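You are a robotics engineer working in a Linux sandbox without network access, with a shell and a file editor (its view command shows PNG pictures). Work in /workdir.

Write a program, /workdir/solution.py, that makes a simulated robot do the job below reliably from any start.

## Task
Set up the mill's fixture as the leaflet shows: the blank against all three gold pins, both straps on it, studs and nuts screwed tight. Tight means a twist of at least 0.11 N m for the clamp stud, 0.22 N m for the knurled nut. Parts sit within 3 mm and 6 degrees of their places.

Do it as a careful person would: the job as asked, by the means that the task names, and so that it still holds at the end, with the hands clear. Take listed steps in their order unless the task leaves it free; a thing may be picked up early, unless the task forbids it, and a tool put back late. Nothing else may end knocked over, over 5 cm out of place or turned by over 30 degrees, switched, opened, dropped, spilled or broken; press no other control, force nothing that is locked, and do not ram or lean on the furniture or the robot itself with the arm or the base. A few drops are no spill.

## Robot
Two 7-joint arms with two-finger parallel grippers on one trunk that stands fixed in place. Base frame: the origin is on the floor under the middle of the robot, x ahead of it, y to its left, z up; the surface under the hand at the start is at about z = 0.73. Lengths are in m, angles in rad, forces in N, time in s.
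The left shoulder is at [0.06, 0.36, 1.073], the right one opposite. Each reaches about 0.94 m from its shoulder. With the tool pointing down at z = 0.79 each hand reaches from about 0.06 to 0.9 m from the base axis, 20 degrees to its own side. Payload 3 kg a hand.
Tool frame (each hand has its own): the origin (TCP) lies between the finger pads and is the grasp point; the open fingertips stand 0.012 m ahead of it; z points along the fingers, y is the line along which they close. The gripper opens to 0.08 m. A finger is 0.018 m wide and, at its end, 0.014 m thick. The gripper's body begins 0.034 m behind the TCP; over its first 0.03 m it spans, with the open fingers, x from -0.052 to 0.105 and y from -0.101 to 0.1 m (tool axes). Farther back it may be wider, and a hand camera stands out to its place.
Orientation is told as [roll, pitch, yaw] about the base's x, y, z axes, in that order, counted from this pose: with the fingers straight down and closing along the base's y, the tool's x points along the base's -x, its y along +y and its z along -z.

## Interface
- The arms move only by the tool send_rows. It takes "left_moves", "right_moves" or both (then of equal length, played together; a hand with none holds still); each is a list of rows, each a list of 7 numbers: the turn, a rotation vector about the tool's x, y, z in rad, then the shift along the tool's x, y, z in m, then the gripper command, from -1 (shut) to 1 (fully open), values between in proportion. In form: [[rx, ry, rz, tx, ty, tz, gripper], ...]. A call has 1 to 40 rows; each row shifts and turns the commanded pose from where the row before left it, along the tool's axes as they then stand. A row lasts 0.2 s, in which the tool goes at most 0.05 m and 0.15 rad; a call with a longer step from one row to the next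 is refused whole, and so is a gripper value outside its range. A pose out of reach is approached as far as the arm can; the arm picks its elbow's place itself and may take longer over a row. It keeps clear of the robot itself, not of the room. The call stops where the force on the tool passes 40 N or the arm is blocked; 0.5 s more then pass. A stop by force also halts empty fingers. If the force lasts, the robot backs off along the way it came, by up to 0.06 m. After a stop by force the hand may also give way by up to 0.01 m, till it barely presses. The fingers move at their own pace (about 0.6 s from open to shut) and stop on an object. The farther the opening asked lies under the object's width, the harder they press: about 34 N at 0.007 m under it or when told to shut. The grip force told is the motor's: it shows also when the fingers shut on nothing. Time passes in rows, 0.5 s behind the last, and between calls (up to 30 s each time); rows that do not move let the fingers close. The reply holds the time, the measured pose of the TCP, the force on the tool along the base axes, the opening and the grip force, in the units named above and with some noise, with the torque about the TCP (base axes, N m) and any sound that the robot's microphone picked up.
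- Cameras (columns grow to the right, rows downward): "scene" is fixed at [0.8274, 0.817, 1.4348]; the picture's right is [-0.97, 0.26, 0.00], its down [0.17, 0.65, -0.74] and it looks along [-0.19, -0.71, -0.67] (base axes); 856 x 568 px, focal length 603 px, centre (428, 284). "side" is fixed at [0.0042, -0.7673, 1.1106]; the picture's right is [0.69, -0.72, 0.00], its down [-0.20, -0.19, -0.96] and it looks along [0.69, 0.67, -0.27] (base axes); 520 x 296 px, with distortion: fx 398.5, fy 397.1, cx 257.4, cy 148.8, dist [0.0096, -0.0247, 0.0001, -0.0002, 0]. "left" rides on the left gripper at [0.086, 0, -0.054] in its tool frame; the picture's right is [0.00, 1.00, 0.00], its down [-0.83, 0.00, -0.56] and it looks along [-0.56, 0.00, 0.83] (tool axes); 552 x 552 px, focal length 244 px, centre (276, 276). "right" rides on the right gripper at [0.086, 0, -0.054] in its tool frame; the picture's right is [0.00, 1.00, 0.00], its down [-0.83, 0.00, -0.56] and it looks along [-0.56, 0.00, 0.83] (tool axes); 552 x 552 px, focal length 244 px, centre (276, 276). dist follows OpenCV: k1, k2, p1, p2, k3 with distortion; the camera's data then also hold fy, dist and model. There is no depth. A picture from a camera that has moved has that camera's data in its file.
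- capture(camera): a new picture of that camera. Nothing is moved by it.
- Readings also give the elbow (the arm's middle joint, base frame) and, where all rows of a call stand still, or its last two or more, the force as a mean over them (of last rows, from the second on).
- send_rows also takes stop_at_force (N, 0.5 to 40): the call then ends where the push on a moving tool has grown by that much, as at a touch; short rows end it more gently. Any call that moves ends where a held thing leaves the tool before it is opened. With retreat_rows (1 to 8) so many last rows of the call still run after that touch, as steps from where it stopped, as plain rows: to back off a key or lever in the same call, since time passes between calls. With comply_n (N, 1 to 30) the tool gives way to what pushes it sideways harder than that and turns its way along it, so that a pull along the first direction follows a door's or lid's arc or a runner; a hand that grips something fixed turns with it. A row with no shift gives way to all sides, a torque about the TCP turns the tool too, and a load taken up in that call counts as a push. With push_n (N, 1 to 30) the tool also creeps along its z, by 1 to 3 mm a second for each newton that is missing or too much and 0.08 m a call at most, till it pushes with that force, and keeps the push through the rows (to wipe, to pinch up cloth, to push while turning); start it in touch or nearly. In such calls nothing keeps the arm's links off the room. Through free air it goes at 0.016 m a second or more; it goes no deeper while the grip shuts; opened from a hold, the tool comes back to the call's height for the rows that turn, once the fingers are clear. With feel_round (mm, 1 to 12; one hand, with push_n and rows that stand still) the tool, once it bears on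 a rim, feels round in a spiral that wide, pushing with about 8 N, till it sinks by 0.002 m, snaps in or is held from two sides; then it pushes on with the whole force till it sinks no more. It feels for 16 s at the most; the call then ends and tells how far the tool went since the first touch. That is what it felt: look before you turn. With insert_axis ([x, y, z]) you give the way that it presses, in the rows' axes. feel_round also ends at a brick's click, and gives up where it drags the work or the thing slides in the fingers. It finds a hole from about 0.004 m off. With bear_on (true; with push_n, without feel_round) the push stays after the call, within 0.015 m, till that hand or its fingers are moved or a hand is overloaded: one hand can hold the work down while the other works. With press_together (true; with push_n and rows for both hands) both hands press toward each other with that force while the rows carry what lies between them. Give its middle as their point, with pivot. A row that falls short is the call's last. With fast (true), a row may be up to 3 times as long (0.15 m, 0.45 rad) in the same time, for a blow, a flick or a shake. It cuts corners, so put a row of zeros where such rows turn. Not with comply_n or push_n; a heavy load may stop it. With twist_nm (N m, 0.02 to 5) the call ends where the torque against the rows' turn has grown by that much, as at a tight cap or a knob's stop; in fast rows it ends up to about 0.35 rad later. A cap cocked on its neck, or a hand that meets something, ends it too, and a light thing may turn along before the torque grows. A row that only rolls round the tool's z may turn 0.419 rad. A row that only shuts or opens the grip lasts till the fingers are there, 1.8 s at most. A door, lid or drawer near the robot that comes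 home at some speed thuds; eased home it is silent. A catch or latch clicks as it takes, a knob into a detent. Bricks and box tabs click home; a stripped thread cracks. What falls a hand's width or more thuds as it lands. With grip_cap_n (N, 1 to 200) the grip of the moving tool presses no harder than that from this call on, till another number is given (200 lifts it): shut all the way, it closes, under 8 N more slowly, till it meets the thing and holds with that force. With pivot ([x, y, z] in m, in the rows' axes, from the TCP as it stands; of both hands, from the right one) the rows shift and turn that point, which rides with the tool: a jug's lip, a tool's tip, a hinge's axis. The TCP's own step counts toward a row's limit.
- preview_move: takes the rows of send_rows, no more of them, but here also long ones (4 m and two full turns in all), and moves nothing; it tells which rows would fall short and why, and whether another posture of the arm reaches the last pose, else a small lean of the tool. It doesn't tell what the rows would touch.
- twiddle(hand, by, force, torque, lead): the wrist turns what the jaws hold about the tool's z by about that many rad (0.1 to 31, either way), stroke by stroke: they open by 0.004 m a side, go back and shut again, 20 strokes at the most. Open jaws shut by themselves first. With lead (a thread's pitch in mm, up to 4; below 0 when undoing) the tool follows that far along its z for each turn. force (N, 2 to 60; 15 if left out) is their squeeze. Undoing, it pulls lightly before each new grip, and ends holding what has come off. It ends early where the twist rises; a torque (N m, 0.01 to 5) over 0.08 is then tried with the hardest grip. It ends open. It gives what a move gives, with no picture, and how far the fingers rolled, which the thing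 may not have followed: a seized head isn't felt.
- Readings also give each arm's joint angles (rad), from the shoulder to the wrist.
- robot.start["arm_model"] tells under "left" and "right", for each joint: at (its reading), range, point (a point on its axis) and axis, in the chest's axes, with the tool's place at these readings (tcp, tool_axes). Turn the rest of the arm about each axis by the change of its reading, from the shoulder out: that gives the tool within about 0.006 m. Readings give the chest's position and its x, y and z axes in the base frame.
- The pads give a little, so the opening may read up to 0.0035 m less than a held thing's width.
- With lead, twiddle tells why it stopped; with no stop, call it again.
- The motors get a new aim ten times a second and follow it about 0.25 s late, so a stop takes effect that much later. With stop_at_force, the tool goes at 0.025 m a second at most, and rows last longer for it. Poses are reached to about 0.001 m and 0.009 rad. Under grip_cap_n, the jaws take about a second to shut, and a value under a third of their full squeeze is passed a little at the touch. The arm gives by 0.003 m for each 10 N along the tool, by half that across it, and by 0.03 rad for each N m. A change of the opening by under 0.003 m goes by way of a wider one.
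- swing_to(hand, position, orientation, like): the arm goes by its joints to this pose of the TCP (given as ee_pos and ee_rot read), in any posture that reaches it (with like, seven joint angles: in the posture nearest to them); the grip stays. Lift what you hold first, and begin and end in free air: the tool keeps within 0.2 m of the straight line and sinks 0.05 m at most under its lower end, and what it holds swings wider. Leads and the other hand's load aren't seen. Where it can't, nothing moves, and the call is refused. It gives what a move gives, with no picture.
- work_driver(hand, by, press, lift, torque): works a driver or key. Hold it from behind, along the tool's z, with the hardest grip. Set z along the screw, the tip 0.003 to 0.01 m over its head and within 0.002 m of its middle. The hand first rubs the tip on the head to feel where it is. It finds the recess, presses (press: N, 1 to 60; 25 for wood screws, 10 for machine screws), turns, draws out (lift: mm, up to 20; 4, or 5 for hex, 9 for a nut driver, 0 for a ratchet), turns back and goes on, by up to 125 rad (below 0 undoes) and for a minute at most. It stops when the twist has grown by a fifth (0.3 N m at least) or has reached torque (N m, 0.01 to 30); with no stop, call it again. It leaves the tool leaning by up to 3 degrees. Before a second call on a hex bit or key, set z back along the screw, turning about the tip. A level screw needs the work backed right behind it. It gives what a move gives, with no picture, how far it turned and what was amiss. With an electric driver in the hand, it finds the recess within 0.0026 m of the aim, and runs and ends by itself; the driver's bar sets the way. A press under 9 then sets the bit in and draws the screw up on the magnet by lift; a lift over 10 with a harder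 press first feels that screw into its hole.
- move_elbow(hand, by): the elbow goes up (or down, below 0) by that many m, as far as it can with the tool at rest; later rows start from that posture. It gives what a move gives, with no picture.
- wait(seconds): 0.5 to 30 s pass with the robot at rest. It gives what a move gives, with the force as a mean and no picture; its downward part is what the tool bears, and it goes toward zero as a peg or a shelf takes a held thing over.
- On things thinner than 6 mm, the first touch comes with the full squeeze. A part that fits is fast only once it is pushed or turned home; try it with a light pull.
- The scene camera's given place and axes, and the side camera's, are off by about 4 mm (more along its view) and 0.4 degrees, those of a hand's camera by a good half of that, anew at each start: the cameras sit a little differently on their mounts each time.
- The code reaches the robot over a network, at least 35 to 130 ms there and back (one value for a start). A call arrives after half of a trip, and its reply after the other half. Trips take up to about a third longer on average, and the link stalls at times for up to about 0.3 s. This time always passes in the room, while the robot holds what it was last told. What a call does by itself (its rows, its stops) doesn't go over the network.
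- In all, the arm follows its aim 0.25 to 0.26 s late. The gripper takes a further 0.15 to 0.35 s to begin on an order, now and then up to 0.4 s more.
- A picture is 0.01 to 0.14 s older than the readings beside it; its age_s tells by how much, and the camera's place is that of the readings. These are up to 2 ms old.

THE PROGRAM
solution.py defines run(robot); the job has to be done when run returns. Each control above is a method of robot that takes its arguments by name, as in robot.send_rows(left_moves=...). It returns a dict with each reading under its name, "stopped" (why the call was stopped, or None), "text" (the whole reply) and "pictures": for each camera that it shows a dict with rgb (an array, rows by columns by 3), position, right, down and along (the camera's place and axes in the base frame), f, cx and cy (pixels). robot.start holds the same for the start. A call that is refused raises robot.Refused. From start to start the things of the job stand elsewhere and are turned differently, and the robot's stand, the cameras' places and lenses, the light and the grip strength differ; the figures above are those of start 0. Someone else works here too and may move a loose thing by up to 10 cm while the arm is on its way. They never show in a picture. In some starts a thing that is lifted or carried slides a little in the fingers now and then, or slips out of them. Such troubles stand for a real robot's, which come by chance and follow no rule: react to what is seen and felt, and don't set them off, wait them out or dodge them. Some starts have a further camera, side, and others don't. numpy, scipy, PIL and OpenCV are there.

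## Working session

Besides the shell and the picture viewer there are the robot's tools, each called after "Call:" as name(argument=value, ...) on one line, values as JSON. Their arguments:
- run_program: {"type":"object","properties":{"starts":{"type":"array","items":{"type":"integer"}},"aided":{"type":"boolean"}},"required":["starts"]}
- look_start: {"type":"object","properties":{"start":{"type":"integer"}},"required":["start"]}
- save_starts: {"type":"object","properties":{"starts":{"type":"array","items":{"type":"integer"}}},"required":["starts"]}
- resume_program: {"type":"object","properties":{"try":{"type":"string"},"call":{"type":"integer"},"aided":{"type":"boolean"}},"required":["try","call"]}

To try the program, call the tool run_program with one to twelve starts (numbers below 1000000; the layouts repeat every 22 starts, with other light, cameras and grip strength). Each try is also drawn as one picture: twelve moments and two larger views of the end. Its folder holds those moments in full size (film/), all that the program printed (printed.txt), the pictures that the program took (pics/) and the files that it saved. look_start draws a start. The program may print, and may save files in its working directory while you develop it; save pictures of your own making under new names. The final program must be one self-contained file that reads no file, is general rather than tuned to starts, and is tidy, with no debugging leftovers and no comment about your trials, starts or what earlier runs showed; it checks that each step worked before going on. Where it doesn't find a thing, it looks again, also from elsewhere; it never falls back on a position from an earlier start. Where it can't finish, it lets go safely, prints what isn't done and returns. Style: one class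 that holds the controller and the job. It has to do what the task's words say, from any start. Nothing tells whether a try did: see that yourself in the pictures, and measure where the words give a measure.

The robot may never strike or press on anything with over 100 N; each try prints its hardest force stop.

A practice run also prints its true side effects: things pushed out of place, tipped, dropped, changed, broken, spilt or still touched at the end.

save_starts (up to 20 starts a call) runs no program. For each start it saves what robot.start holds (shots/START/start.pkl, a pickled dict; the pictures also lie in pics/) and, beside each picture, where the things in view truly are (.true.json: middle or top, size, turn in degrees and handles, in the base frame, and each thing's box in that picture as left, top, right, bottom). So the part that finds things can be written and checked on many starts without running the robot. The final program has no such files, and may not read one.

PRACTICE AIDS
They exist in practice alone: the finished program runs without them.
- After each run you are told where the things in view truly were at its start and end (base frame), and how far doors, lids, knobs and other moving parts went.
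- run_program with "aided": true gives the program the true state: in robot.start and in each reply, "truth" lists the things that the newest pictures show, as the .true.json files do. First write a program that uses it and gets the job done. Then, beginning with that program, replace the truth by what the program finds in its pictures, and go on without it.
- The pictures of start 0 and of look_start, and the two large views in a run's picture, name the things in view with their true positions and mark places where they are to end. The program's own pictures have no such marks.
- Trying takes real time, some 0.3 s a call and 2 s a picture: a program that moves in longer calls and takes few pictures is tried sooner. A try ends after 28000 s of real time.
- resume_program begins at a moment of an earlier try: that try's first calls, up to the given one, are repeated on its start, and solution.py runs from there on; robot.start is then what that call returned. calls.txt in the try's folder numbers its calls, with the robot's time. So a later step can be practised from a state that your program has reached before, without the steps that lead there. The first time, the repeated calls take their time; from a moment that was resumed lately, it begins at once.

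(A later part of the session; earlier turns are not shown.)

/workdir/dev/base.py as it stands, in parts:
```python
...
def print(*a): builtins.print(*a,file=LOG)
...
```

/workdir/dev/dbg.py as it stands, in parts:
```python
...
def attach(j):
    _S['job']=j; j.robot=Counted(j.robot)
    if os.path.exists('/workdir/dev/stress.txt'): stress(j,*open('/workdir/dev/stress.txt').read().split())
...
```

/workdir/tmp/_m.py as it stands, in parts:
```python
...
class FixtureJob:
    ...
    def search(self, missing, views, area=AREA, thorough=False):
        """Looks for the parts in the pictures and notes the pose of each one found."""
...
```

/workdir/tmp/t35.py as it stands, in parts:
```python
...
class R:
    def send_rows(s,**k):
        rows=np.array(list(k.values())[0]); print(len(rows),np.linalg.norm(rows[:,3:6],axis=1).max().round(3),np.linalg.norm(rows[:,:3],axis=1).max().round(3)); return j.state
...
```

```bash
cd /workdir/runs; python - <<'EOF'
import glob,re,numpy as np
for f in sorted(glob.glob('02[3-9]_start*/log.txt')+glob.glob('03*_start*/log.txt')):
    L=open(f).read().splitlines()
    for i,l in enumerate(L):
        m=re.search(r'travel (\w+) \[(.*?)\] z \[(.*?)\] err \[(.*?)\] \[(.*?)\] \[(.*?)\]',l)
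        if m:
            e=np.array(m[4].split(),float); r=np.array(m[5].split(),float)
            if np.abs(e).max()>12 or np.abs(r).max()>6:
                mv=next((x for x in L[i::-1] if 'MOVE' in x or 'SET DOWN' in x or 'DRAG' in x or 'inspect' in x),'')
                print(f.split('/')[0],l[:5],m[1],m[2].split(),'err',e.round(),r.round(),'q',m[6].split(),'|',mv[22:70])
EOF
```

```text
023_start12  383  right ['715.37', '-47.09', '905.5'] err [ -70. -407.  -85.] [-1. -0. 83.] q ['-0.3', '0.53', '0.14', '2.05', '-0.13', '0.56', '-2.47'] |  MOVE strap right final risk 0.90 grasp 0.71 30 
023_start12  398  right ['539.18', '170.67', '773.7'] err [-0.  0. 14.] [-0. -1. -0.] q ['0.81', '0.89', '0.03', '1.47', '-0.04', '0.78', '1.38'] |  MOVE strap right relay risk 9.42 grasp 1.91 30 
023_start25  486  right ['665.06', '-62.7', '905.22'] err [ -12. -187. -117.] [   0.   -1. -230.] q ['0.24', '0.61', '-0.05', '2.', '0.05', '0.53', '-1.38'] |  MOVE nut right final risk 0.09 grasp 0.03 34 [ 
023_start28  554  right ['714.98', '121.46', '900.02'] err [  47. -255.  -18.] [-0. -0. 10.] q ['0.36', '0.74', '-0.08', '1.5', '0.26', '0.8', '-1.02'] |  MOVE washer right final risk 0.49 grasp 0.28 26
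023_start28  570  right ['555.27', '-150.32', '769.92'] err [88. -8. 53.] [ 0. -0.  8.] q ['0.33', '0.57', '0.', '1.96', '-0.', '0.61', '-0.97'] |  MOVE washer right relay risk 6.26 grasp 0.35 26
024_start44   61  left ['714.44', '-61.72', '883.93'] err [ 15. 406.  30.] [   0.    0. -170.] q ['-0.02', '0.54', '0.04', '1.73', '-0.03', '0.88', '-0.42'] |  MOVE stud left final risk 0.01 grasp 0.01 10 [ 
024_start45  218  left ['615.03', '-168.23', '840.09'] err [ -1. 174.  68.] [ 0. -0. 36.] q ['0.45', '0.52', '0.14', '1.78', '-0.1', '0.85', '-1.28'] |  MOVE button left final risk 0.66 grasp 0.14 18 
024_start46  113  left ['665.47', '-11.9', '883.94'] err [  6. 137.  67.] [  0.   0. -72.] q ['0.43', '0.45', '-0.07', '1.77', '0.03', '0.93', '0.9'] |  MOVE stud left final risk 0.01 grasp 0.01 10 [ 
024_start46  209  right ['678.08', '127.28', '845.06'] err [-10.   9.  68.] [ -0.   1. -12.] q ['0.26', '0.96', '0.64', '1.22', '-0.56', '0.97', '-0.01'] |  MOVE button right final risk 1.14 grasp 0.58 18
024_start46  253  left ['665.24', '32.94', '846.93'] err [ 56. 166.  25.] [  1.  -0. -99.] q ['0.28', '0.64', '-0.04', '1.68', '0.03', '0.82', '0.46'] |  MOVE button left final risk 0.53 grasp 0.38 18 
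024_start47  306  left ['664.41', '-98.24', '848.94'] err [-143.  338.  -45.] [ -6.   0. 118.] q ['0.11', '0.36', '0.13', '2.37', '-0.12', '0.54', '-0.23'] |  MOVE post left final risk 0.34 grasp 0.22 20 [ 
024_start47  334  left ['673.1', '164.29', '844.84'] err [ 1.  0. 58.] [-0.  0.  0.] q ['-0.32', '1.15', '0.72', '1.07', '0.17', '1.75', '-2.18'] |  MOVE post left final risk 3.33 grasp 1.99 20 [-
024_start48  107  left ['664.11', '73.64', '882.34'] err [ 2. 29. -6.] [  0.  -0. -26.] q ['0.49', '0.57', '-0.1', '1.78', '0.08', '0.79', '1.46'] |  MOVE stud left final risk 0.01 grasp 0.01 10 [ 
024_start48  305  left ['698.23', '-48.64', '844.34'] err [-96. 342. -14.] [-0.  0. 38.] q ['0.02', '0.4', '0.1', '2.23', '-0.08', '0.51', '-1.53'] |  MOVE pin left final risk 0.21 grasp 0.02 16 [ 0
024_start48  363  left ['680.41', '48.4', '856.74'] err [-1.  0. 18.] [ 0. -0. -0.] q ['0.4', '0.73', '0.13', '1.48', '-0.27', '1.06', '-0.75'] |  MOVE pin left final risk 0.55 grasp 0.43 16 [ 1
024_start49  141  left ['614.83', '-63.93', '883.28'] err [  8. 213.  68.] [ -0.   0. -84.] q ['0.69', '0.31', '-0.35', '2.', '0.14', '0.85', '0.59'] |  MOVE stud left final risk 0.01 grasp 0.01 10 [ 
024_start49  169  left ['432.49', '-136.69', '774.54'] err [192. 233. 138.] [-20.  17. 139.] q ['0.49', '0.49', '-0.1', '1.78', '0.21', '1.04', '-0.45'] |  MOVE stud left relay risk 10.07 grasp 1.70 10 [
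024_start50  101  left ['715.1', '-62.49', '883.61'] err [  6. 158.  -3.] [  0.  -0. -81.] q ['0.44', '0.72', '-0.07', '1.51', '0.07', '0.91', '0.77'] |  MOVE stud left final risk 0.01 grasp 0.01 10 [ 
024_start50  254  left ['714.98', '-17.74', '843.81'] err [-21.  33.   9.] [ -0.  -0. -21.] q ['0.66', '0.81', '-0.2', '1.45', '0.19', '0.9', '1.41'] |  MOVE button left final risk 0.82 grasp 0.38 18 
024_start50  282  left ['729.18', '77.91', '840.01'] err [ 78. 326. -13.] [-0. -0. 55.] q ['0.02', '0.93', '-0.1', '1.29', '0.11', '0.93', '-0.26'] |  MOVE button left final risk 0.54 grasp 0.14 18 
024_start50  329  left ['749.14', '1.16', '844.51'] err [-101.  214.   -4.] [ 0.  0. 59.] q ['0.2', '0.51', '0.04', '2.01', '-0.03', '0.63', '-1.24'] |  MOVE pin left final risk 0.26 grasp 0.02 16 [ 0
024_start50  591  right ['544.25', '170.02', '786.34'] err [-2. -1. 37.] [106. -25. -68.] q ['0.97', '0.82', '-0.02', '1.58', '-1.09', '0.86', '0.32'] |  MOVE block right relay risk 4.24 grasp 1.74 42 
024_start50  687  left ['712.73', '27.62', '864.7'] err [-45. -29.  39.] [-0.  0. 29.] q ['0.47', '0.67', '0.08', '1.53', '-0.06', '0.94', '-0.71'] |  MOVE blank left final risk 0.14 grasp 0.04 50 [
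024_start50  755  right ['714.2', '-61.57', '907.29'] err [  -0. -131.  -38.] [ 0. -0. 44.] q ['0.31', '0.62', '-0.07', '1.71', '0.05', '0.81', '-1.79'] |  MOVE strap right final risk 0.55 grasp 0.38 30 
024_start50  879  right ['714.1', '-62.11', '899.09'] err [  52. -102.  -45.] [-0.  0.  3.] q ['0.16', '0.84', '0.15', '1.38', '-0.14', '0.94', '-0.9'] |  MOVE washer right final risk 0.27 grasp 0.07 26
024_start51  223  left ['564.1', '-157.07', '771.99'] err [ 39. 171.  80.] [  5.  16. -57.] q ['0.62', '0.55', '-0.05', '1.93', '0.05', '0.58', '-0.04'] |  MOVE button left relay risk 6.73 grasp 1.43 18 
024_start52  165  left ['728.57', '128.01', '844.37'] err [-27.  51.  69.] [ 0.  0. 17.] q ['0.22', '0.53', '0.06', '1.73', '-0.04', '0.88', '-0.59'] |  MOVE button left final risk 0.65 grasp 0.38 18 
024_start54   61  left ['664.49', '223.49', '885.55'] err [ 14. 193. -44.] [  -0.   -1. -185.] q ['-0.19', '0.54', '0.1', '1.94', '-0.08', '0.66', '-0.3'] |  MOVE stud left final risk 0.01 grasp 0.01 10 [ 
024_start54  150  left ['664.37', '35.48', '884.76'] err [ 11. 310. -33.] [  -1.   -0. -115.] q ['0.12', '0.51', '-0.1', '1.97', '0.08', '0.67', '0.14'] |  MOVE stud left final risk 0.01 grasp 0.01 10 [ 
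024_start55   60  left ['614.3', '73.43', '883.87'] err [  7. 100. -30.] [  0.   0. -87.] q ['0.27', '0.44', '0.05', '2.07', '-0.04', '0.62', '0.83'] |  MOVE stud left final risk 0.02 grasp 0.01 10 [ 
024_start97  240  left ['632.18', '45.93', '858.38'] err [ -7. 230. -45.] [-0. -0. 22.] q ['0.39', '0.53', '-0.22', '2.06', '-0.05', '0.66', '-0.94'] |  MOVE pin left final risk 0.55 grasp 0.43 16 [ 1
024_start97  298  left ['615.61', '109.37', '860.38'] err [158. 159. -44.] [ 3.  0. 87.] q ['-0.07', '0.82', '0.22', '1.58', '-0.08', '0.65', '-0.74'] |  MOVE post left final risk 0.34 grasp 0.33 20 [-
024_start97  349  right ['562.43', '-91.99', '847.92'] err [ 38. -34.  68.] [ -0.  -0. -51.] q ['-0.15', '0.38', '0.58', '2.06', '-0.3', '0.78', '-2.01'] |  MOVE block right final risk 0.53 grasp 0.40 42 
024_start97  493  left ['613.03', '-24.6', '864.08'] err [-28. -66.  41.] [ -8.   3. -50.] q ['0.55', '0.68', '0.28', '1.52', '-0.49', '1.09', '-1.04'] |  MOVE blank left final risk 1.07 grasp 0.46 50 [
025_start56   61  left ['715.3', '-63.38', '884.58'] err [  7. 213.  -5.] [  0.   0. -91.] q ['0.3', '0.67', '0.01', '1.6', '-0.01', '0.87', '0.65'] |  MOVE stud left final risk 0.01 grasp 0.01 10 [ 
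025_start56  275  left ['731.95', '97.46', '858.88'] err [  7. 102.  20.] [-1. -0. 19.] q ['0.36', '0.75', '-0.14', '1.44', '-0.03', '1.08', '-0.76'] |  MOVE pin left final risk 0.55 grasp 0.43 16 [ 1
025_start58  209  left ['699.09', '51.92', '844.94'] err [-54. 289. -30.] [-0. -0. 91.] q ['-0.11', '0.52', '0.14', '2.08', '-0.13', '0.55', '-0.89'] |  MOVE pin left final risk 0.10 grasp 0.02 16 [ 0
025_start58  254  left ['682.15', '147.76', '857.04'] err [ -2. 362. -44.] [ 0. -0. 27.] q ['-0.21', '0.66', '-0.', '1.8', '-0.23', '0.76', '-0.98'] |  MOVE pin left final risk 0.55 grasp 0.43 16 [ 1
025_start59  113  left ['665.4', '-12.58', '882.79'] err [ 70. 269.  -4.] [  -0.    0. -126.] q ['0.23', '0.64', '-0.08', '1.66', '0.06', '0.85', '0.12'] |  MOVE stud left final risk 0.01 grasp 0.01 10 [ 
025_start59  232  right ['663.51', '28.04', '844.21'] err [-1.  1. 13.] [-0. -0.  0.] q ['0.34', '0.79', '0.29', '1.48', '-0.27', '0.91', '-0.68'] |  MOVE button right final risk 1.22 grasp 0.71 18
025_start60  169  left ['628.44', '27.8', '846.72'] err [ 17. 223. -31.] [ 0. -0. -9.] q ['0.18', '0.53', '0.', '2.04', '-0.01', '0.57', '-1.29'] |  MOVE button left final risk 0.99 grasp 0.38 18 
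025_start60  200  right ['630.9', '26.46', '846.89'] err [-27.  -1.  29.] [-0. -0. 25.] q ['1.23', '0.74', '-0.71', '1.72', '0.59', '0.9', '0.89'] |  MOVE button right final risk 0.47 grasp 0.38 18
025_start60  267  left ['647.56', '10.23', '844.92'] err [ 28. 123.   7.] [ -0.   0. -11.] q ['0.34', '0.61', '0.02', '1.79', '-0.01', '0.75', '-0.28'] |  MOVE pin left final risk 0.28 grasp 0.02 16 [ 0
025_start60  415  right ['615.83', '-110.66', '907.68'] err [ -46. -143.  -66.] [  8.  -5. -77.] q ['0.4', '0.34', '-0.18', '2.29', '0.', '0.58', '-0.58'] |  MOVE strap right final risk 0.77 grasp 0.56 30 
025_start60  431  right ['615.52', '75.59', '906.68'] err [ -7. -16.  -0.] [ 1. -1. -5.] q ['0.66', '0.68', '0.03', '1.49', '-0.17', '1.09', '-0.75'] |  MOVE strap right final risk 1.02 grasp 0.56 30 
025_start60  677  right ['615.26', '72.91', '908.28'] err [  79. -364. -108.] [  -1.   -0. -204.] q ['-0.02', '0.67', '0.13', '1.85', '-0.14', '0.63', '-1.81'] |  MOVE nut right final risk 0.08 grasp 0.04 34 [ 
025_start60  770  right ['617.64', '-111.37', '908.19'] err [ 21. -29.  27.] [ -0.   0. -37.] q ['-0.14', '0.43', '0.55', '1.93', '-0.28', '0.87', '-2.88'] |  MOVE nut right final risk 0.14 grasp 0.04 34 [ 
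025_start61  112  left ['614.11', '36.64', '884.72'] err [-33. 305. -20.] [   0.    1. -155.] q ['0.06', '0.27', '-0.03', '2.33', '0.01', '0.55', '-0.23'] |  MOVE stud left final risk 0.01 grasp 0.01 10 [ 
025_start61  362  left ['439.5', '-237.31', '773.62'] err [ 64. 538.  57.] [  -9.    5. -207.] q ['-0.08', '0.22', '0.17', '2.51', '0.49', '0.52', '1.24'] |  MOVE pin left relay risk 8.32 grasp 1.45 16 [10
025_start61  464  right ['561.13', '57.45', '846.78'] err [  79. -161.  -36.] [  58.   32. -245.] q ['-0.02', '0.66', '0.42', '1.97', '-0.27', '0.46', '-0.1'] |  MOVE block right final risk 1.41 grasp 0.77 42 
025_start61  612  right ['615.38', '36.62', '906.88'] err [-41. -46.  -7.] [-1. -0.  6.] q ['0.54', '0.43', '0.06', '1.94', '-0.05', '0.77', '-1.'] |  MOVE strap right final risk 0.65 grasp 0.38 30 
025_start61  675  left ['614.34', '36.51', '907.42'] err [-147.  -90. -119.] [ -0.   0. -26.] q ['0.42', '0.61', '0.35', '2.07', '-0.39', '0.53', '-0.77'] |  MOVE strap left final risk 0.39 grasp 0.38 30 [
025_start61  743  left ['614.55', '222.79', '899.82'] err [ 41. -46.  -5.] [  0.  -1. -10.] q ['-0.03', '0.47', '0.35', '1.94', '-0.23', '0.77', '-0.7'] |  MOVE washer left final risk 0.27 grasp 0.07 26 
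025_start61  780  right ['615.06', '36.18', '908.48'] err [  93. -212. -106.] [   1.   -1. -272.] q ['-0.04', '0.79', '0.36', '1.68', '-0.39', '0.74', '-0.77'] |  MOVE nut right final risk 0.04 grasp 0.04 34 [ 
025_start62  199  left ['616.32', '33.04', '844.05'] err [ 73. 166.  -5.] [  0.   0. -27.] q ['0.38', '0.68', '-0.18', '1.68', '0.27', '0.95', '0.5'] |  MOVE button left final risk 0.82 grasp 0.58 18 
025_start62  262  left ['451.56', '-259.53', '773.18'] err [290. 634.  16.] [  -4.    0. -108.] q ['0.02', '0.81', '-0.05', '1.62', '0.11', '0.75', '-0.65'] |  MOVE button left relay risk 6.51 grasp 1.30 18 
025_start62  366  left ['615.46', '-48.32', '848.35'] err [-183.  501.  -44.] [ -3.  -0. 170.] q ['0.12', '0.2', '-0.33', '2.67', '0.16', '0.44', '-0.23'] |  MOVE post left final risk 0.35 grasp 0.22 20 [ 
025_start62  396  left ['615.39', '-46.72', '860.65'] err [142.  94. -45.] [ 0.  0. 83.] q ['0.46', '1.02', '-0.06', '1.15', '0.06', '0.98', '-0.17'] |  MOVE post left final risk 0.23 grasp 0.13 20 [ 
025_start62  650  left ['563.1', '155.04', '841.75'] err [ 54. 113.  22.] [-0. -0. 12.] q ['0.46', '0.38', '-0.29', '2.16', '0.19', '0.62', '-0.19'] |  MOVE ball left final risk 0.42 grasp 0.26 18 [ 
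025_start62  724  right ['612.28', '79.76', '876.65'] err [-141.  -95.  -19.] [ 1. -0. 85.] q ['0.88', '0.32', '-0.15', '2.28', '-0.23', '0.53', '-1.49'] |  MOVE blank right final risk 1.19 grasp 0.45 50 
025_start63  166  left ['618.51', '37.94', '845.13'] err [25. 31.  3.] [ 0. -0. 11.] q ['0.08', '0.65', '0.39', '1.78', '-0.09', '0.77', '-1.7'] |  MOVE button left final risk 1.26 grasp 1.03 18 
025_start64  298  right ['661.12', '58.6', '842.29'] err [  -9. -178.  -38.] [  -0.   -1. -167.] q ['0.2', '0.67', '0.2', '1.85', '-0.21', '0.64', '-0.95'] |  MOVE block right final risk 0.28 grasp 0.16 42 
025_start64  397  left ['712.88', '126.64', '877.71'] err [ 12. -20.  37.] [-0.  0. -9.] q ['0.24', '0.71', '0.21', '1.44', '-0.34', '1.08', '-1.08'] |  MOVE blank left final risk 0.74 grasp 0.63 50 [
025_start65  206  left ['677.89', '178.52', '845.64'] err [-86.  93.   0.] [ 0.  0. 20.] q ['0.12', '0.35', '0.04', '2.26', '-0.03', '0.54', '-0.66'] |  MOVE button left final risk 1.18 grasp 0.61 18 
025_start66   61  left ['714.82', '-63.53', '884.95'] err [  6. 153.  -6.] [ -0.   0. -74.] q ['0.42', '0.72', '-0.04', '1.5', '0.04', '0.92', '0.88'] |  MOVE stud left final risk 0.01 grasp 0.01 10 [ 
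025_start66   91  left ['715.21', '-62.95', '884.55'] err [ 63. 307. -33.] [  -1.    0. -117.] q ['0.53', '0.9', '-0.5', '1.39', '0.46', '0.98', '-0.01'] |  MOVE stud left final risk 0.01 grasp 0.01 10 [ 
025_start66  300  left ['544.13', '-230.97', '774.57'] err [ 14. 455.  17.] [ -3.   9. 265.] q ['-0.27', '0.5', '0.47', '2.32', '-0.41', '0.39', '-0.5'] |  MOVE pin left relay risk 7.56 grasp 1.30 16 [10
025_start66  426  right ['715.87', '-95.99', '862.55'] err [-0. -2. 18.] [0. 0. 0.] q ['0.07', '0.74', '0.39', '1.54', '-0.32', '0.93', '-0.66'] |  MOVE post right final risk 0.23 grasp 0.13 20 [
025_start66  464  left ['714.67', '157.84', '861.65'] err [ 6. 16. 57.] [ 1. -0.  5.] q ['0.13', '0.59', '0.18', '1.64', '-0.13', '0.92', '-0.82'] |  MOVE post left final risk 0.23 grasp 0.13 20 [ 
025_start67   61  left ['615.68', '-25.87', '885.17'] err [-30. 210.   5.] [  -0.   -0. -153.] q ['0.2', '0.29', '0.12', '2.2', '-0.05', '0.65', '0.04'] |  MOVE stud left final risk 0.01 grasp 0.01 10 [ 
025_start67  336  left ['649.29', '-149.04', '844.87'] err [-13. 313. -31.] [ 0. -0. 68.] q ['0.07', '0.59', '0.26', '1.98', '-0.26', '0.61', '-0.92'] |  MOVE pin left final risk 0.17 grasp 0.02 16 [ 0
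025_start67  443  right ['615.32', '11.39', '851.43'] err [19. 15. 40.] [ 0. -1. 11.] q ['0.67', '0.64', '-0.09', '1.62', '0.06', '0.88', '-0.95'] |  MOVE post right final risk 0.55 grasp 0.35 20 [
025_start67  508  left ['563.93', '-43.58', '842.17'] err [-19. 248. -45.] [ 1. -0. 77.] q ['-0.01', '0.43', '0.28', '2.34', '-0.32', '0.4', '-0.79'] |  MOVE ball left final risk 0.84 grasp 0.26 18 [ 
025_start67  604  right ['614.63', '-25.01', '906.43'] err [-143. -472. -119.] [ -0.  -0. -59.] q ['0.12', '0.34', '-0.38', '2.56', '-0.12', '0.32', '-1.11'] |  MOVE strap right final risk 0.93 grasp 0.56 30 
025_start67  619  right ['614.64', '-25.79', '908.03'] err [-148. -374. -118.] [ -0.   0. -47.] q ['0.22', '0.28', '-0.28', '2.62', '-0.24', '0.33', '-0.92'] |  MOVE strap right final risk 0.93 grasp 0.56 30 
025_start67  646  right ['614.65', '-25.79', '907.93'] err [ -99. -137.  -52.] [  1.   0. -22.] q ['0.55', '0.26', '-0.11', '2.34', '-0.15', '0.65', '-0.79'] |  MOVE strap right final risk 0.90 grasp 0.56 30 
025_start67  783  right ['614.86', '-213.02', '898.72'] err [  65. -175. -109.] [  0.  -0. -20.] q ['-0.13', '0.65', '0.09', '1.93', '-0.1', '0.57', '-0.84'] |  MOVE washer right final risk 0.27 grasp 0.07 26
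026_start101  368  left ['713.3', '28.3', '867.48'] err [-139. -188.  -54.] [  -0.   -1. -130.] q ['0.55', '0.92', '0.33', '1.39', '-0.34', '0.88', '-1.9'] |  MOVE blank left final risk 0.06 grasp 0.06 50 [
026_start103  277  left ['681.54', '147.08', '857.51'] err [ -3. 326. -45.] [-0.  1. 20.] q ['0.', '0.65', '-0.17', '1.83', '-0.08', '0.74', '-1.09'] |  MOVE pin left final risk 0.55 grasp 0.43 16 [ 1
026_start109  189  left ['665.4', '84.73', '843.88'] err [ 50. 269. -36.] [  -1.   -0. -108.] q ['0.18', '0.7', '-0.19', '1.77', '0.2', '0.68', '0.03'] |  MOVE button left final risk 0.51 grasp 0.38 18 
026_start109  507  left ['611.83', '58.87', '846.19'] err [132.  64.  25.] [ -1.  -1. -27.] q ['0.04', '0.73', '0.34', '1.63', '-0.36', '0.66', '-2.87'] |  MOVE block left final risk 1.19 grasp 0.58 42 [
027_start112  165  left ['679.', '127.51', '844.55'] err [ 1.  2. 19.] [-0.  0. -0.] q ['0.22', '0.6', '0.15', '1.77', '-0.11', '0.78', '-0.8'] |  MOVE button left final risk 0.93 grasp 0.38 18 
027_start112  383  left ['665.03', '-47.11', '849.14'] err [-83. 139.   0.] [-5. -0. 42.] q ['0.21', '0.49', '0.29', '2.', '-0.34', '0.77', '-0.59'] |  MOVE post left final risk 0.24 grasp 0.22 20 [ 
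027_start113  205  left ['671.99', '-12.99', '841.86'] err [-0. -0. 19.] [ 0.  0. -0.] q ['0.07', '1.23', '0.73', '0.88', '-0.13', '1.54', '-2.09'] |  MOVE button left final risk 5.13 grasp 1.62 18 
027_start113  254  left ['698.41', '0.52', '848.65'] err [-167.  249.  -45.] [-0.  0. -1.] q ['0.27', '0.38', '-0.05', '2.33', '0.16', '0.6', '0.25'] |  MOVE pin left final risk 0.31 grasp 0.26 16 [ 0
027_start113  284  left ['697.84', '60.23', '858.95'] err [ 2. -0. 13.] [0. 0. 0.] q ['0.24', '0.73', '0.24', '1.54', '-0.21', '0.89', '-1.02'] |  MOVE pin left final risk 0.38 grasp 0.22 16 [ 0
027_start113  345  left ['697.87', '60.32', '858.55'] err [-1.  1. 13.] [ 0.  0. -0.] q ['0.48', '0.7', '-0.05', '1.56', '0.04', '0.88', '-1.15'] |  MOVE pin left final risk 0.38 grasp 0.22 16 [ 0
027_start113  522  right ['665.62', '122.28', '907.15'] err [-130. -258.  -72.] [ 1. -1. 74.] q ['0.55', '0.35', '-0.11', '2.31', '0.09', '0.49', '-1.93'] |  MOVE strap right final risk 0.64 grasp 0.38 30 
027_start113  664  right ['665.58', '123.21', '899.35'] err [  67. -187.  -15.] [-0.  0. -4.] q ['0.47', '0.79', '-0.07', '1.37', '0.07', '0.99', '-0.98'] |  MOVE washer right final risk 0.27 grasp 0.07 26
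027_start114  117  left ['664.83', '-111.79', '883.31'] err [ 68. 234.  -6.] [  -0.    0. -112.] q ['0.37', '0.73', '-0.04', '1.5', '0.04', '0.92', '0.35'] |  MOVE stud left final risk 0.01 grasp 0.01 10 [ 
027_start114  240  right ['664.57', '-68.71', '845.39'] err [ 1.  3. 14.] [-0. -0.  0.] q ['0.83', '0.69', '-0.43', '1.7', '0.37', '0.83', '-0.98'] |  MOVE button right final risk 0.39 grasp 0.38 18
027_start114  387  left ['484.91', '221.89', '788.51'] err [42. 23. -1.] [-1. -2. 20.] q ['0.14', '0.44', '0.12', '2.29', '-0.34', '0.64', '-0.3'] |  MOVE ball left relay risk 6.50 grasp 1.40 18 [-
027_start114  436  left ['504.27', '-215.6', '788.31'] err [ 0. -2. 42.] [ 0. -0. -0.] q ['0.74', '0.87', '0.23', '1.41', '-0.22', '0.89', '-1.07'] |  MOVE blank left relay risk 1.73 grasp 0.42 50 [
027_start114  637  right ['664.22', '-113.61', '908.1'] err [-0. -1. 13.] [ 0.  0. -0.] q ['0.14', '0.49', '0.27', '1.8', '-0.17', '0.87', '-3.28'] |  MOVE nut right final risk 0.13 grasp 0.03 34 [ 
027_start115  247  right ['601.51', '78.62', '844.77'] err [-159.  103.  -47.] [   0.    0. -310.] q ['0.94', '0.79', '-0.01', '1.6', '0.13', '0.91', '-2.68'] |  MOVE button right final risk 0.76 grasp 0.58 18
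027_start115  387  right ['614.8', '160.3', '849.47'] err [-9.  2. 58.] [1. 1. 1.] q ['0.6', '0.96', '0.35', '1.03', '-0.43', '1.32', '-0.8'] |  MOVE post right final risk 0.23 grasp 0.22 20 [
027_start115  481  right ['563.42', '-43.31', '843.07'] err [ 4. -1. 55.] [-0. -0.  0.] q ['0.47', '0.48', '0.17', '1.85', '-0.41', '1.08', '-0.7'] |  MOVE block right final risk 0.72 grasp 0.56 22 
027_start115  668  right ['517.69', '-199.72', '790.92'] err [162. -91.   3.] [ -82.   50. -147.] q ['0.05', '0.84', '0.02', '1.49', '0.16', '1.24', '-0.61'] |  MOVE nut right relay risk 2.48 grasp 0.73 34 [-
027_start116  111  left ['715.3', '121.86', '886.31'] err [ 6. 86. -4.] [  1.  -1. -86.] q ['0.37', '0.62', '-0.17', '1.7', '0.13', '0.83', '0.76'] |  MOVE stud left final risk 0.01 grasp 0.01 10 [ 
027_start117  119  left ['664.29', '37.75', '883.72'] err [17. 38. -5.] [  0.   0. -18.] q ['0.63', '0.65', '-0.23', '1.66', '0.17', '0.85', '1.48'] |  MOVE stud left final risk 0.01 grasp 0.01 10 [ 
027_start117  334  left ['664.36', '257.86', '855.72'] err [ 1. -0. 67.] [ 0.  0. -0.] q ['0.67', '0.47', '-0.59', '1.9', '0.53', '0.96', '1.01'] |  MOVE post left final risk 0.34 grasp 0.29 20 [ 
027_start117  500  right ['665.17', '36.1', '905.88'] err [ -57. -137.  -79.] [-1. -0. 29.] q ['0.79', '0.57', '-0.38', '1.98', '0.6', '0.68', '-1.88'] |  MOVE strap right final risk 0.85 grasp 0.56 30 
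027_start118  179  right ['714.05', '32.1', '845.56'] err [-1.  1. 20.] [ 0. -0.  0.] q ['0.39', '0.93', '0.23', '1.19', '-0.21', '1.03', '-0.76'] |  MOVE button right final risk 0.38 grasp 0.38 18
027_start118  276  right ['714.42', '-46.18', '862.26'] err [-133.  130.  -46.] [-0. -0. 46.] q ['0.8', '0.75', '-0.11', '1.65', '0.11', '0.75', '-1.04'] |  MOVE post right final risk 0.23 grasp 0.13 20 [
027_start118  318  right ['843.39', '-480.91', '848.14'] err [ -3.  -1. 176.] [ 0. -0. -1.] q ['-0.08', '1.09', '-0.26', '0.49', '0.23', '1.57', '-1.32'] |  inspect post [581.76  83.59 760.25] 0.16 -> 0 N
027_start119  166  left ['600.92', '32.11', '842.8'] err [-124.  176.  -44.] [-5. -2. 84.] q ['0.45', '0.31', '-0.08', '2.49', '-0.03', '0.46', '-0.34'] |  MOVE button left final risk 1.13 grasp 0.82 18 
027_start119  248  right ['614.04', '-68.', '845.6'] err [-45.  16.   6.] [-0. -0.  8.] q ['0.59', '0.46', '-0.05', '2.06', '0.02', '0.63', '-0.77'] |  MOVE button right final risk 0.38 grasp 0.38 18
027_start119  295  left ['649.42', '9.72', '843.8'] err [15. 42. 10.] [  0.  -0. -10.] q ['0.61', '0.67', '-0.15', '1.69', '0.13', '0.79', '-0.23'] |  MOVE pin left final risk 0.27 grasp 0.02 16 [ 0
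027_start119  340  left ['615.16', '-148.17', '849.'] err [-154.  305.  -43.] [-5. -0. 81.] q ['0.58', '0.3', '-0.09', '2.47', '0.02', '0.5', '-0.3'] |  MOVE post left final risk 0.37 grasp 0.22 20 [ 
027_start119  500  right ['614.34', '73.08', '908.4'] err [ -46. -328.  -74.] [  -1.   -1. -166.] q ['0.45', '0.34', '-0.23', '2.33', '0.16', '0.48', '0.19'] |  MOVE strap right final risk 0.56 grasp 0.38 30 
027_start119  629  right ['613.97', '-112.98', '908.5'] err [  80. -105.  -85.] [  -0.   -0. -116.] q ['-0.22', '0.72', '0.48', '1.8', '-0.47', '0.74', '-2.14'] |  MOVE nut right final risk 0.04 grasp 0.04 34 [ 
027_start120  201  left ['665.18', '81.98', '844.41'] err [102. 361. -46.] [   0.   -0. -179.] q ['-0.03', '0.86', '-0.1', '1.49', '0.11', '0.79', '-0.75'] |  MOVE button left final risk 0.51 grasp 0.38 18 
027_start120  383  left ['665.43', '0.92', '847.41'] err [ 93. 255.  12.] [ -2.   5. -53.] q ['0.24', '0.71', '-0.05', '1.6', '-0.39', '0.81', '-1.63'] |  MOVE post left final risk 0.50 grasp 0.43 20 [ 
027_start120  447  right ['611.63', '58.95', '843.29'] err [-41. -95.  -5.] [ -0.  -0. -43.] q ['0.52', '0.51', '0.05', '2.', '-0.04', '0.63', '-2.11'] |  MOVE block right final risk 0.25 grasp 0.16 42 
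027_start120  676  right ['612.58', '-98.31', '788.79'] err [179. -69.   1.] [  0.   1. -46.] q ['0.02', '1.07', '0.36', '1.18', '-0.38', '0.95', '-0.33'] |  MOVE nut right relay risk 1.53 grasp 0.04 34 [ 
027_start121  164  left ['601.47', '22.35', '842.77'] err [ 0.  1. 17.] [ 1. -0. -0.] q ['0.33', '0.56', '0.24', '1.87', '-0.2', '0.74', '-0.72'] |  MOVE button left final risk 1.11 grasp 0.71 18 
027_start121  209  left ['648.23', '-49.63', '852.87'] err [18. 62.  7.] [-0. -0. 19.] q ['0.4', '0.71', '0.15', '1.59', '-0.13', '0.84', '-1.3'] |  MOVE pin left final risk 0.26 grasp 0.12 16 [ 0
027_start121  270  right ['615.15', '111.45', '853.93'] err [ 1. -1. 19.] [-0.  0.  0.] q ['0.94', '0.81', '-0.32', '1.41', '0.28', '0.97', '-1.02'] |  MOVE post right final risk 0.90 grasp 0.39 20 [
027_start121  392  right ['563.85', '54.89', '858.43'] err [-57.  -8. -18.] [  -0.   -0. -258.] q ['0.31', '0.55', '0.44', '2.', '-0.37', '0.66', '0.77'] |  MOVE ball right final risk 1.02 grasp 1.00 16 [
027_start121  491  left ['612.26', '-22.22', '876.77'] err [-2.  0. 19.] [-0.  0. -0.] q ['0.62', '0.57', '-0.02', '1.72', '0.02', '0.85', '-0.98'] |  MOVE blank left final risk 1.01 grasp 0.45 50 [
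027_start121  559  right ['615.14', '77.85', '909.53'] err [-155. -338. -119.] [  0.   0. -30.] q ['0.27', '0.31', '0.03', '2.51', '-0.54', '0.59', '-0.5'] |  MOVE strap right final risk 1.34 grasp 0.97 30 
027_start121  577  right ['615.1', '106.38', '907.62'] err [-126. -465. -113.] [  -1.   -0. -175.] q ['-0.01', '0.3', '0.', '2.5', '0.05', '0.51', '0.13'] |  MOVE strap right final risk 1.60 grasp 1.28 30 
027_start122  217  left ['747.51', '-1.26', '845.04'] err [-134.  408.  -45.] [  0.   0. 117.] q ['-0.01', '0.49', '-0.07', '2.19', '0.07', '0.47', '-1.05'] |  MOVE pin left final risk 0.11 grasp 0.02 16 [ 0
027_start122  288  left ['731.32', '96.75', '857.54'] err [ 1. -0. 71.] [ 0. -0.  0.] q ['0.44', '0.78', '-0.05', '1.26', '-0.1', '1.23', '-0.78'] |  MOVE pin left final risk 0.55 grasp 0.43 16 [ 1
027_start122  343  left ['548.27', '166.4', '789.84'] err [ 50. 178.   1.] [-1. -1. 35.] q ['0.36', '0.58', '-0.33', '2.05', '0.21', '0.81', '-0.27'] |  MOVE post left relay risk 4.49 grasp 1.37 20 [1
027_start122  530  right ['715.62', '123.97', '899.16'] err [ 27. -50.  -1.] [0. 0. 2.] q ['0.46', '0.99', '0.16', '1.04', '-0.05', '0.97', '-0.51'] |  MOVE washer right final risk 0.49 grasp 0.28 26
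027_start123  366  right ['663.43', '-42.', '844.08'] err [-99. 149. -45.] [  0.  -0. -57.] q ['0.67', '0.79', '0.09', '1.62', '-0.09', '0.73', '-1.78'] |  MOVE block right final risk 0.19 grasp 0.16 42 
027_start123  466  right ['715.57', '121.99', '907.07'] err [-127. -455.  -81.] [ -2.  -1. 100.] q ['0.17', '0.41', '-0.13', '2.19', '0.22', '0.68', '-2.71'] |  MOVE strap right final risk 1.17 grasp 0.56 30 
029_start139  251  left ['697.46', '99.84', '854.'] err [ 20. 212.  -3.] [-0.  0. 58.] q ['0.17', '0.62', '-0.11', '1.78', '0.1', '0.75', '-1.32'] |  MOVE pin left final risk 0.17 grasp 0.12 16 [ 0
029_start139  628  left ['663.93', '222.48', '907.'] err [-105. -379. -122.] [ -0.   0. 312.] q ['0.49', '0.96', '0.4', '1.43', '-0.45', '0.84', '-0.54'] |  MOVE nut left final risk 0.04 grasp 0.04 34 [ 0
029_start139  655  right ['567.32', '-155.77', '793.03'] err [ 1. -0.  5.] [ -7.  12. -12.] q ['-0.58', '0.83', '0.82', '2.04', '0.04', '0.78', '-1.82'] |  MOVE nut right relay risk 4.13 grasp 1.08 34 [-
029_start140  238  left ['728.85', '127.87', '842.83'] err [-157.   92.  -26.] [ -0.  -1. -36.] q ['0.37', '0.4', '-0.1', '2.29', '0.09', '0.45', '-0.86'] |  MOVE button left final risk 0.81 grasp 0.14 18 
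029_start153  391  left ['665.05', '37.01', '905.51'] err [-119. -153. -113.] [  0.  -1. -67.] q ['0.65', '0.79', '0.14', '1.66', '-0.15', '0.7', '-1.37'] |  MOVE strap left final risk 0.53 grasp 0.38 30 [
029_start161  386  right ['612.39', '201.06', '843.68'] err [-141.   33.  -46.] [-0.  0. 13.] q ['0.65', '0.88', '0.35', '1.57', '-0.28', '0.59', '-0.44'] |  MOVE ball right final risk 0.88 grasp 0.47 18 [
029_start176  328  right ['662.98', '-41.21', '843.78'] err [  89. -143.   19.] [  1.  -0. -19.] q ['-0.01', '0.68', '0.28', '1.76', '-0.68', '0.47', '-2.19'] |  MOVE block right final risk 0.98 grasp 0.56 42 
029_start220  220  left ['558.01', '-240.24', '787.03'] err [-11. 621.   1.] [   1.    3. -263.] q ['-0.3', '0.48', '0.26', '2.23', '-0.24', '0.73', '0.14'] |  MOVE pin left relay risk 7.26 grasp 1.31 16 [10
030_start15  414  left ['491.24', '10.03', '799.17'] err [ -2. -49.   6.] [-21.  35. -16.] q ['1.22', '0.71', '-0.35', '1.85', '-0.49', '0.97', '-1.07'] |  MOVE block left relay risk 2.52 grasp 1.74 42 [
030_start17  148  right ['400.', '-500.', '1050.58'] err [  53.  792. -100.] [  32.  -40. -286.] q ['0.94', '0.96', '0.32', '0.93', '-0.59', '1.44', '-2.1'] |  inspect block [467.39 277.52 746.58] 0.05 -> 0.
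030_start17  149  right ['400.', '-500.', '1050.58'] err [  53.  792. -100.] [  32.  -40. -286.] q ['0.94', '0.96', '0.32', '0.93', '-0.59', '1.44', '-2.1'] |  inspect block [467.39 277.52 746.58] 0.05 -> 0.
031_start175  495  right ['665.43', '37.49', '907.49'] err [ 88. -87. -80.] [   0.   -0. -112.] q ['0.25', '0.99', '0.26', '1.19', '-0.27', '0.98', '-2.31'] |  MOVE nut right final risk 0.20 grasp 0.03 34 [ 
031_start205  570  right ['560.68', '-157.38', '788.21'] err [ 139. -141.    0.] [ 0.  0. -2.] q ['-0.14', '0.72', '0.25', '1.82', '-0.27', '0.63', '-0.93'] |  MOVE nut right relay risk 1.59 grasp 0.04 34 [ 
031_start219  218  left ['482.53', '-186.01', '789.84'] err [172. 685.  30.] [  4.   5. -74.] q ['-0.55', '0.6', '0.34', '1.95', '-0.41', '0.67', '-2.25'] |  MOVE button left relay risk 7.10 grasp 1.30 18 
031_start227  540  left ['741.37', '-101.15', '801.7'] err [ 24. 131.  25.] [ 13. -10.  92.] q ['0.43', '1.37', '0.07', '0.44', '-0.12', '1.46', '-2.35'] |  SET DOWN washer [730.21 -92.89 750.65]
031_start227  541  left ['741.37', '-101.15', '801.7'] err [ 23. 128.  24.] [12. -9. 89.] q ['0.44', '1.38', '0.07', '0.44', '-0.12', '1.47', '-2.37'] |  SET DOWN washer [730.21 -92.89 750.65]
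031_start227  542  left ['741.37', '-101.15', '801.7'] err [ 19. 121.  25.] [12. -9. 83.] q ['0.45', '1.35', '0.05', '0.47', '-0.09', '1.45', '-2.43'] |  SET DOWN washer [730.21 -92.89 750.65]
031_start249  302  left ['665.35', '1.32', '853.12'] err [-142.  308.  -45.] [-3. -1. 92.] q ['0.3', '0.33', '-0.17', '2.41', '0.04', '0.55', '-0.38'] |  MOVE post left final risk 0.28 grasp 0.26 20 [ 
031_start308  521  right ['715.03', '-62.8', '907.87'] err [ 133. -141. -120.] [   0.    0. -240.] q ['0.14', '1.45', '0.22', '0.43', '-0.23', '1.27', '-1.18'] |  MOVE nut right final risk 0.66 grasp 0.04 34 [ 
031_start308  522  right ['555.13', '165.56', '788.87'] err [ 90. -48.  51.] [-0. -1. 10.] q ['0.65', '0.94', '0.05', '1.23', '-0.06', '0.98', '0.26'] |  SET DOWN nut [555.   165.   730.16]
```

```bash
cd /workdir; cat dev/dbg.py | head -90; awk '$1>=520 && $1<=523' runs/031_start308/log.txt | cut -c1-420
```

```text
import numpy as np, cv2, os, time, pickle
_S={'f':None,'job':None,'n':0}
np.set_printoptions(suppress=True,precision=2,linewidth=200)
def log(*a):
    j=_S['job']
    if j is None: return
    if _S['f'] is None: _S['f']=open('log.txt','w',buffering=1); _S['t0']=time.time()
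    print('%4d %6.1f %5.0f %4.0f'%(_S['n'],j.state['clock'],time.time()-_S['t0'],time.process_time()),*[('%.2f'%x if isinstance(x,(float,np.floating)) else x) for x in a],file=_S['f'])
class Counted:
    def __init__(s,r): s.r=r; s.start=r.start; s.Refused=r.Refused
    def __getattr__(s,k):
        f=getattr(s.r,k)
        def g(**kw):
            _S['n']+=1; r=f(**kw)
            if r.get('stopped') or 'ound' in r.get('text','') and k!='capture':
                log('   ..',k,{a:b for a,b in kw.items() if 'moves' not in a},'|',' '.join(l for l in r['text'].split('\n') if not l.startswith(('left_','right_','chest','clock','left joints','right joints')))[:500])
            return r
        return g
def attach(j):
    _S['job']=j; j.robot=Counted(j.robot)
    if os.path.exists('/workdir/dev/stress.txt'): stress(j,*open('/workdir/dev/stress.txt').read().split())
def stress(j,p,salt,*names):
    """drops held parts on purpose, to practise the recovery"""
    rng=np.random.default_rng([int(salt),int(abs(j.state['left_ee_pos'][0]*7+j.state['right_ee_pos'][1])*1e5)])
    travel,send,take=j.travel,j.send,j.take; st={'due':False,'now':False,'n':{}}
    def take2(move):
        n=move.part.name
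        st['due']=rng.random()<float(p) and st['n'].get(id(move.part),0)<1 and (not names or n in names)
        return take(move)
    def travel2(hand,goal,opening=None,load=None):
        st['now']=load is not None and st['due']
        if st['now']: st['n'][id(load)]=1; st['name']=load.name
        st['due']=st['due'] and load is None
        return travel(hand,goal,opening,load)
    def send2(hand,poses,openings=None,**k):
        if not st['now'] or len(poses)<6: return send(hand,poses,openings,**k)
        st['now']=False; row=int(min(len(poses)-4,34,rng.uniform(0,20) if rng.random()<.75 else rng.uniform(0,len(poses))))
        o=np.zeros(row+4); o[row:]=j.width(hand)+6
        send(hand,[*poses[:row+2],poses[row+1],poses[row+1]],o); log('FORCED DROP',st['name'],'row',row,'of',len(poses),j.tool(hand)[:3,3]*1000)
        send(hand,[j.aim[hand]],0); return 'dropped'
    j.travel,j.send,j.take=travel2,send2,take2
def keep(name,**k):
    pickle.dump(k,open('%04d_%s.pkl'%(_S['n'],name),'wb'))
def keep_view(name,v,**k):
    cv2.imwrite('%04d_%s.png'%(_S['n'],name),v.rgb[:,:,::-1])
    keep(name,view={a:b for a,b in vars(v).items() if a not in('rgb','cover','labels','field')},**k)
FIELDS=('aim','doubt','opening','mount','plate','gains','table','fixture','active','bench','covered','clutter')
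def checkpoint(j,name='cp'):
    import zlib
    d={k:getattr(j,k) for k in FIELDS}; d['parts']=[{k:v for k,v in vars(p).items() if k!='shape'} for p in j.parts]
    open('%04d_%s.z'%(_S['n'],name),'wb').write(zlib.compress(pickle.dumps(d)))
def restore(j,fn):
    import zlib
    d=pickle.loads(zlib.decompress(open(fn,'rb').read()))
    for p,q in zip(j.parts,d.pop('parts')): vars(p).update(q|{'misses':q['misses'] if isinstance(q.get('misses'),list) else []})
    vars(j).update(d); _S['n']=int(os.path.basename(fn)[:4])
def describe(p):
    if p.pose is None: return [None]
    return [(p.pose[:3,:3]@p.shape.middle+p.pose[:3,3])*1000,'tilt %.0f'%np.degrees(np.arccos(np.clip(p.pose[2,2],-1,1)))]
def brief(j,h,tag=''):
    s=j.state; log(tag,'pos',np.array(s[h+'_ee_pos'])*1000,'q7 %.2f'%s[h+'_joint angles'][6],'F',s[h+'_ft_force'],'T',s[h+'_wrist_torque'],'w %.1f'%(s[h+'_width']*1000),'grip',s[h+'_finger_force'],s['stopped'])
def resumed(j):
    import zlib
    if j.state['clock']>1:
        def far(fn):
            d=pickle.loads(zlib.decompress(open(fn,'rb').read()))
            return sum(np.abs(d['aim'][h]-j.tool(h)).sum() for h in ('left','right'))
        fn=min(open('/workdir/dev/resume.txt').read().split(),key=far)
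        restore(j,fn); j.get_bearings=lambda:None; log('resumed',fn)
 520 1121.0  1591   89 lifted 33.50 [-0.8, 0.0, -0.7]
 521 1123.8  1597   90   travel right [715.03 -62.8  907.87] z [788 788 788 788 788 828 828 859 902 908] err [ 133.37 -141.2  -119.57] [   0.13    0.22 -239.54] [ 0.14  1.45  0.22  0.43 -0.23  1.27 -1.18]
 521 1123.8  1597   90 SET DOWN nut [555.   165.   730.16]
 522 1123.8  1606   90    .. send_rows {} | stops so far: 1, the hardest at 40 N stopped in row 24 (right hand): the force on the tool passed its limit at 40 N (the readings are from after the stop); the commanded pose is now the measured one
 522 1129.2  1606   90   travel right [555.13 165.56 788.87] z [809 839 896 902 902 878 859 822 789] err [ 90.27 -47.56  50.83] [-0.4 -0.6 10.5] [ 0.65  0.94  0.05  1.23 -0.06  0.98  0.26]
 522 1129.2  1606   90 SET DOWN nut [555.   165.   730.16]
 523 1132.1  1611   90   travel right [555.13 165.56 788.87] z [866 860 789] err [0.37 0.74 0.93] [0.4  0.36 0.3 ] [ 0.77  0.91  0.05  1.42 -0.05  0.81  0.49]
```

```bash
cd /workdir; cat tmp/build.py; cat > dev/e8.py <<'EOF'
def run(robot):
    j = FixtureJob(robot); attach(j)
    j.table = 0.73
    def show(tag):
        print(tag, 'stopped:', j.state['stopped'], '| clock', j.state['clock'], j.state['left_ee_pos'], j.state['left_ee_rot'], j.state['left_joint angles'])
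        print('   ', ' '.join(l for l in j.state['text'].split('\n') if not l.startswith(('left_', 'right_', 'chest', 'clock')))[:700])
    j.state = robot.send_rows(left_moves=[[0, 0, 0, -0.02, 0, 0, 1]] * 30); show('out')
    j.state = robot.send_rows(left_moves=[[0, 0, 0, 0, 0, 0, 1]] * 2); show('still')
    j.state = robot.send_rows(left_moves=[[0, 0, 0, 0.02, 0, 0, 1]] * 5); show('back 100')
    j.state = robot.send_rows(left_moves=[[0, 0, 0, -0.02, 0, 0, 1]] * 5 + [[0, 0, 0, -0.003, 0, 0, 1]] * 4 + [[0, 0, 0, 0.02, 0, 0, 1]] * 5); show('out 12 and back')
    j.state = robot.send_rows(left_moves=[[0, 0, 0, 0.02, 0, 0, 1]] * 5); show('back 100')
    j.state = robot.send_rows(left_moves=[[0, 0, 0.12, 0, 0, 0, 1]] * 40); show('roll')
    j.state = robot.send_rows(left_moves=[[0, 0, -0.1, 0, 0, 0, 1]] * 5); show('roll back .5')
EOF
python tmp/build.py e8
```

```text
import sys; sys.path.insert(0,'/workdir/tmp'); import mk
a=sys.argv[1] if len(sys.argv)>1 else ''
t=mk.text(a!='final')
if a and a!='final': t+=open(f'/workdir/dev/{a}.py').read()
open('/workdir/solution.py','w').write(t); compile(t,'s','exec'); print(len(t.splitlines()),'lines')
1923 lines
```

Call:
run_program(starts=[0], aided=true)

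```text
start 0: the program ran to its end; ended at 20 s after 7 calls; force stops 0; side effects: none; picture: runs/032_start0/film.png
truly, at the start (base frame, m): rest button middle [0.514, 0.111, 0.743], turned 119.0 degrees; locating pin middle [0.56, 0.381, 0.738], turned -90.0 degrees; rest button middle [0.641, 0.494, 0.743], turned 75.0 degrees; locating pin middle [0.68, 0.354, 0.76], turned -90.0 degrees; rest button middle [0.78, 0.306, 0.743], turned -44.0 degrees; locating pin middle [0.623, 0.168, 0.752], turned -102.0 degrees; datum ball middle [0.825, 0.377, 0.755], turned -145.0 degrees; setting block middle [0.866, -0.13, 0.746], turned -122.0 degrees; flat blank middle [0.587, -0.131, 0.744], turned -172.0 degrees; heel post middle [0.789, 0.474, 0.757], turned -24.0 degrees; toe strap middle [0.568, -0.32, 0.737], turned -178.0 degrees; thick washer middle [0.78, -0.193, 0.752], turned -90.0 degrees; heel post middle [0.605, -0.049, 0.757], turned 176.0 degrees; toe strap middle [0.614, -0.469, 0.737], turned -129.0 degrees; thick washer middle [0.784, -0.262, 0.744], turned -90.0 degrees; clamp stud middle [0.732, 0.402, 0.782], turned -90.0 degrees
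truly, at the end (base frame, m): rest button middle [0.514, 0.111, 0.743], turned 119.0 degrees; locating pin middle [0.56, 0.381, 0.738], turned -90.0 degrees; rest button middle [0.641, 0.494, 0.743], turned 75.0 degrees; locating pin middle [0.68, 0.354, 0.76], turned -90.0 degrees; rest button middle [0.78, 0.306, 0.743], turned -44.0 degrees; locating pin middle [0.623, 0.168, 0.752], turned -102.0 degrees; datum ball middle [0.825, 0.377, 0.755], turned -145.0 degrees; setting block middle [0.866, -0.13, 0.746], turned -122.0 degrees; flat blank middle [0.587, -0.131, 0.744], turned -172.0 degrees; heel post middle [0.789, 0.474, 0.757], turned -24.0 degrees; toe strap middle [0.568, -0.32, 0.737], turned -178.0 degrees; thick washer middle [0.78, -0.193, 0.752], turned -90.0 degrees; heel post middle [0.605, -0.049, 0.757], turned 176.0 degrees; toe strap middle [0.614, -0.469, 0.737], turned -129.0 degrees; thick washer middle [0.784, -0.262, 0.744], turned -90.0 degrees; clamp stud middle [0.732, 0.402, 0.782], turned -90.0 degrees
out stopped: None | clock 3.4 [0.834, 0.1763, 0.9968] [0.0, -0.002, 0.0] [0.215, 1.114, 0.063, 0.503, -0.056, 1.524, 0.244]
    left hand out of reach, approached as far as the arm can: row 14 (row 14: the arm is stretched; short by 0.015 m and 0.0 rad) left joints allow a turn about the tool's z of: [3.84, -1.92]
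still stopped: None | clock 4.3 [0.8339, 0.1762, 0.9968] [0.0, -0.002, 0.0] [0.215, 1.112, 0.063, 0.504, -0.056, 1.524, 0.246]
    left joints allow a turn about the tool's z of: [3.84, -1.92]
back 100 stopped: None | clock 6.2 [0.7336, 0.1755, 0.9962] [0.0, -0.002, 0.002] [0.195, 0.531, 0.089, 1.513, -0.051, 1.098, 0.297]
    left joints allow a turn about the tool's z of: [4.189, -1.92]
out 12 and back stopped: None | clock 8.2 [0.834, 0.1759, 0.9949] [0.0, 0.0, 0.0] [0.218, 1.145, 0.056, 0.449, -0.051, 1.548, 0.243]
    left hand out of reach, approached as far as the arm can: row 6 (row 6: the arm is stretched; short by 0.005 m and 0.0 rad) left joints allow a turn about the tool's z of: [3.84, -1.92]
back 100 stopped: None | clock 9.9 [0.7333, 0.1744, 0.9926] [0.0, -0.002, 0.002] [0.232, 0.532, 0.045, 1.518, -0.026, 1.089, 0.284]
    left joints allow a turn about the tool's z of: [4.189, -1.92]
roll stopped: None | clock 18.2 [0.7341, 0.1764, 0.9938] [-0.005, 0.0, 1.794] [-0.604, 1.429, 1.714, 1.429, -1.454, 1.728, -3.646]
    left hand out of reach, approached as far as the arm can: row 38 (row 38: joint 7 at its end (1 is at the shoulder); short by 0.0 m and 0.07 rad) left joints allow a turn about the tool's z of: [0.0, -5.76]
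roll back .5 stopped: None | clock 19.8 [0.7335, 0.176, 0.9932] [0.0, 0.002, 2.297] [-0.607, 1.408, 1.693, 1.429, -1.428, 1.71, -3.143]
    left joints allow a turn about the tool's z of: [0.349, -5.236]
```

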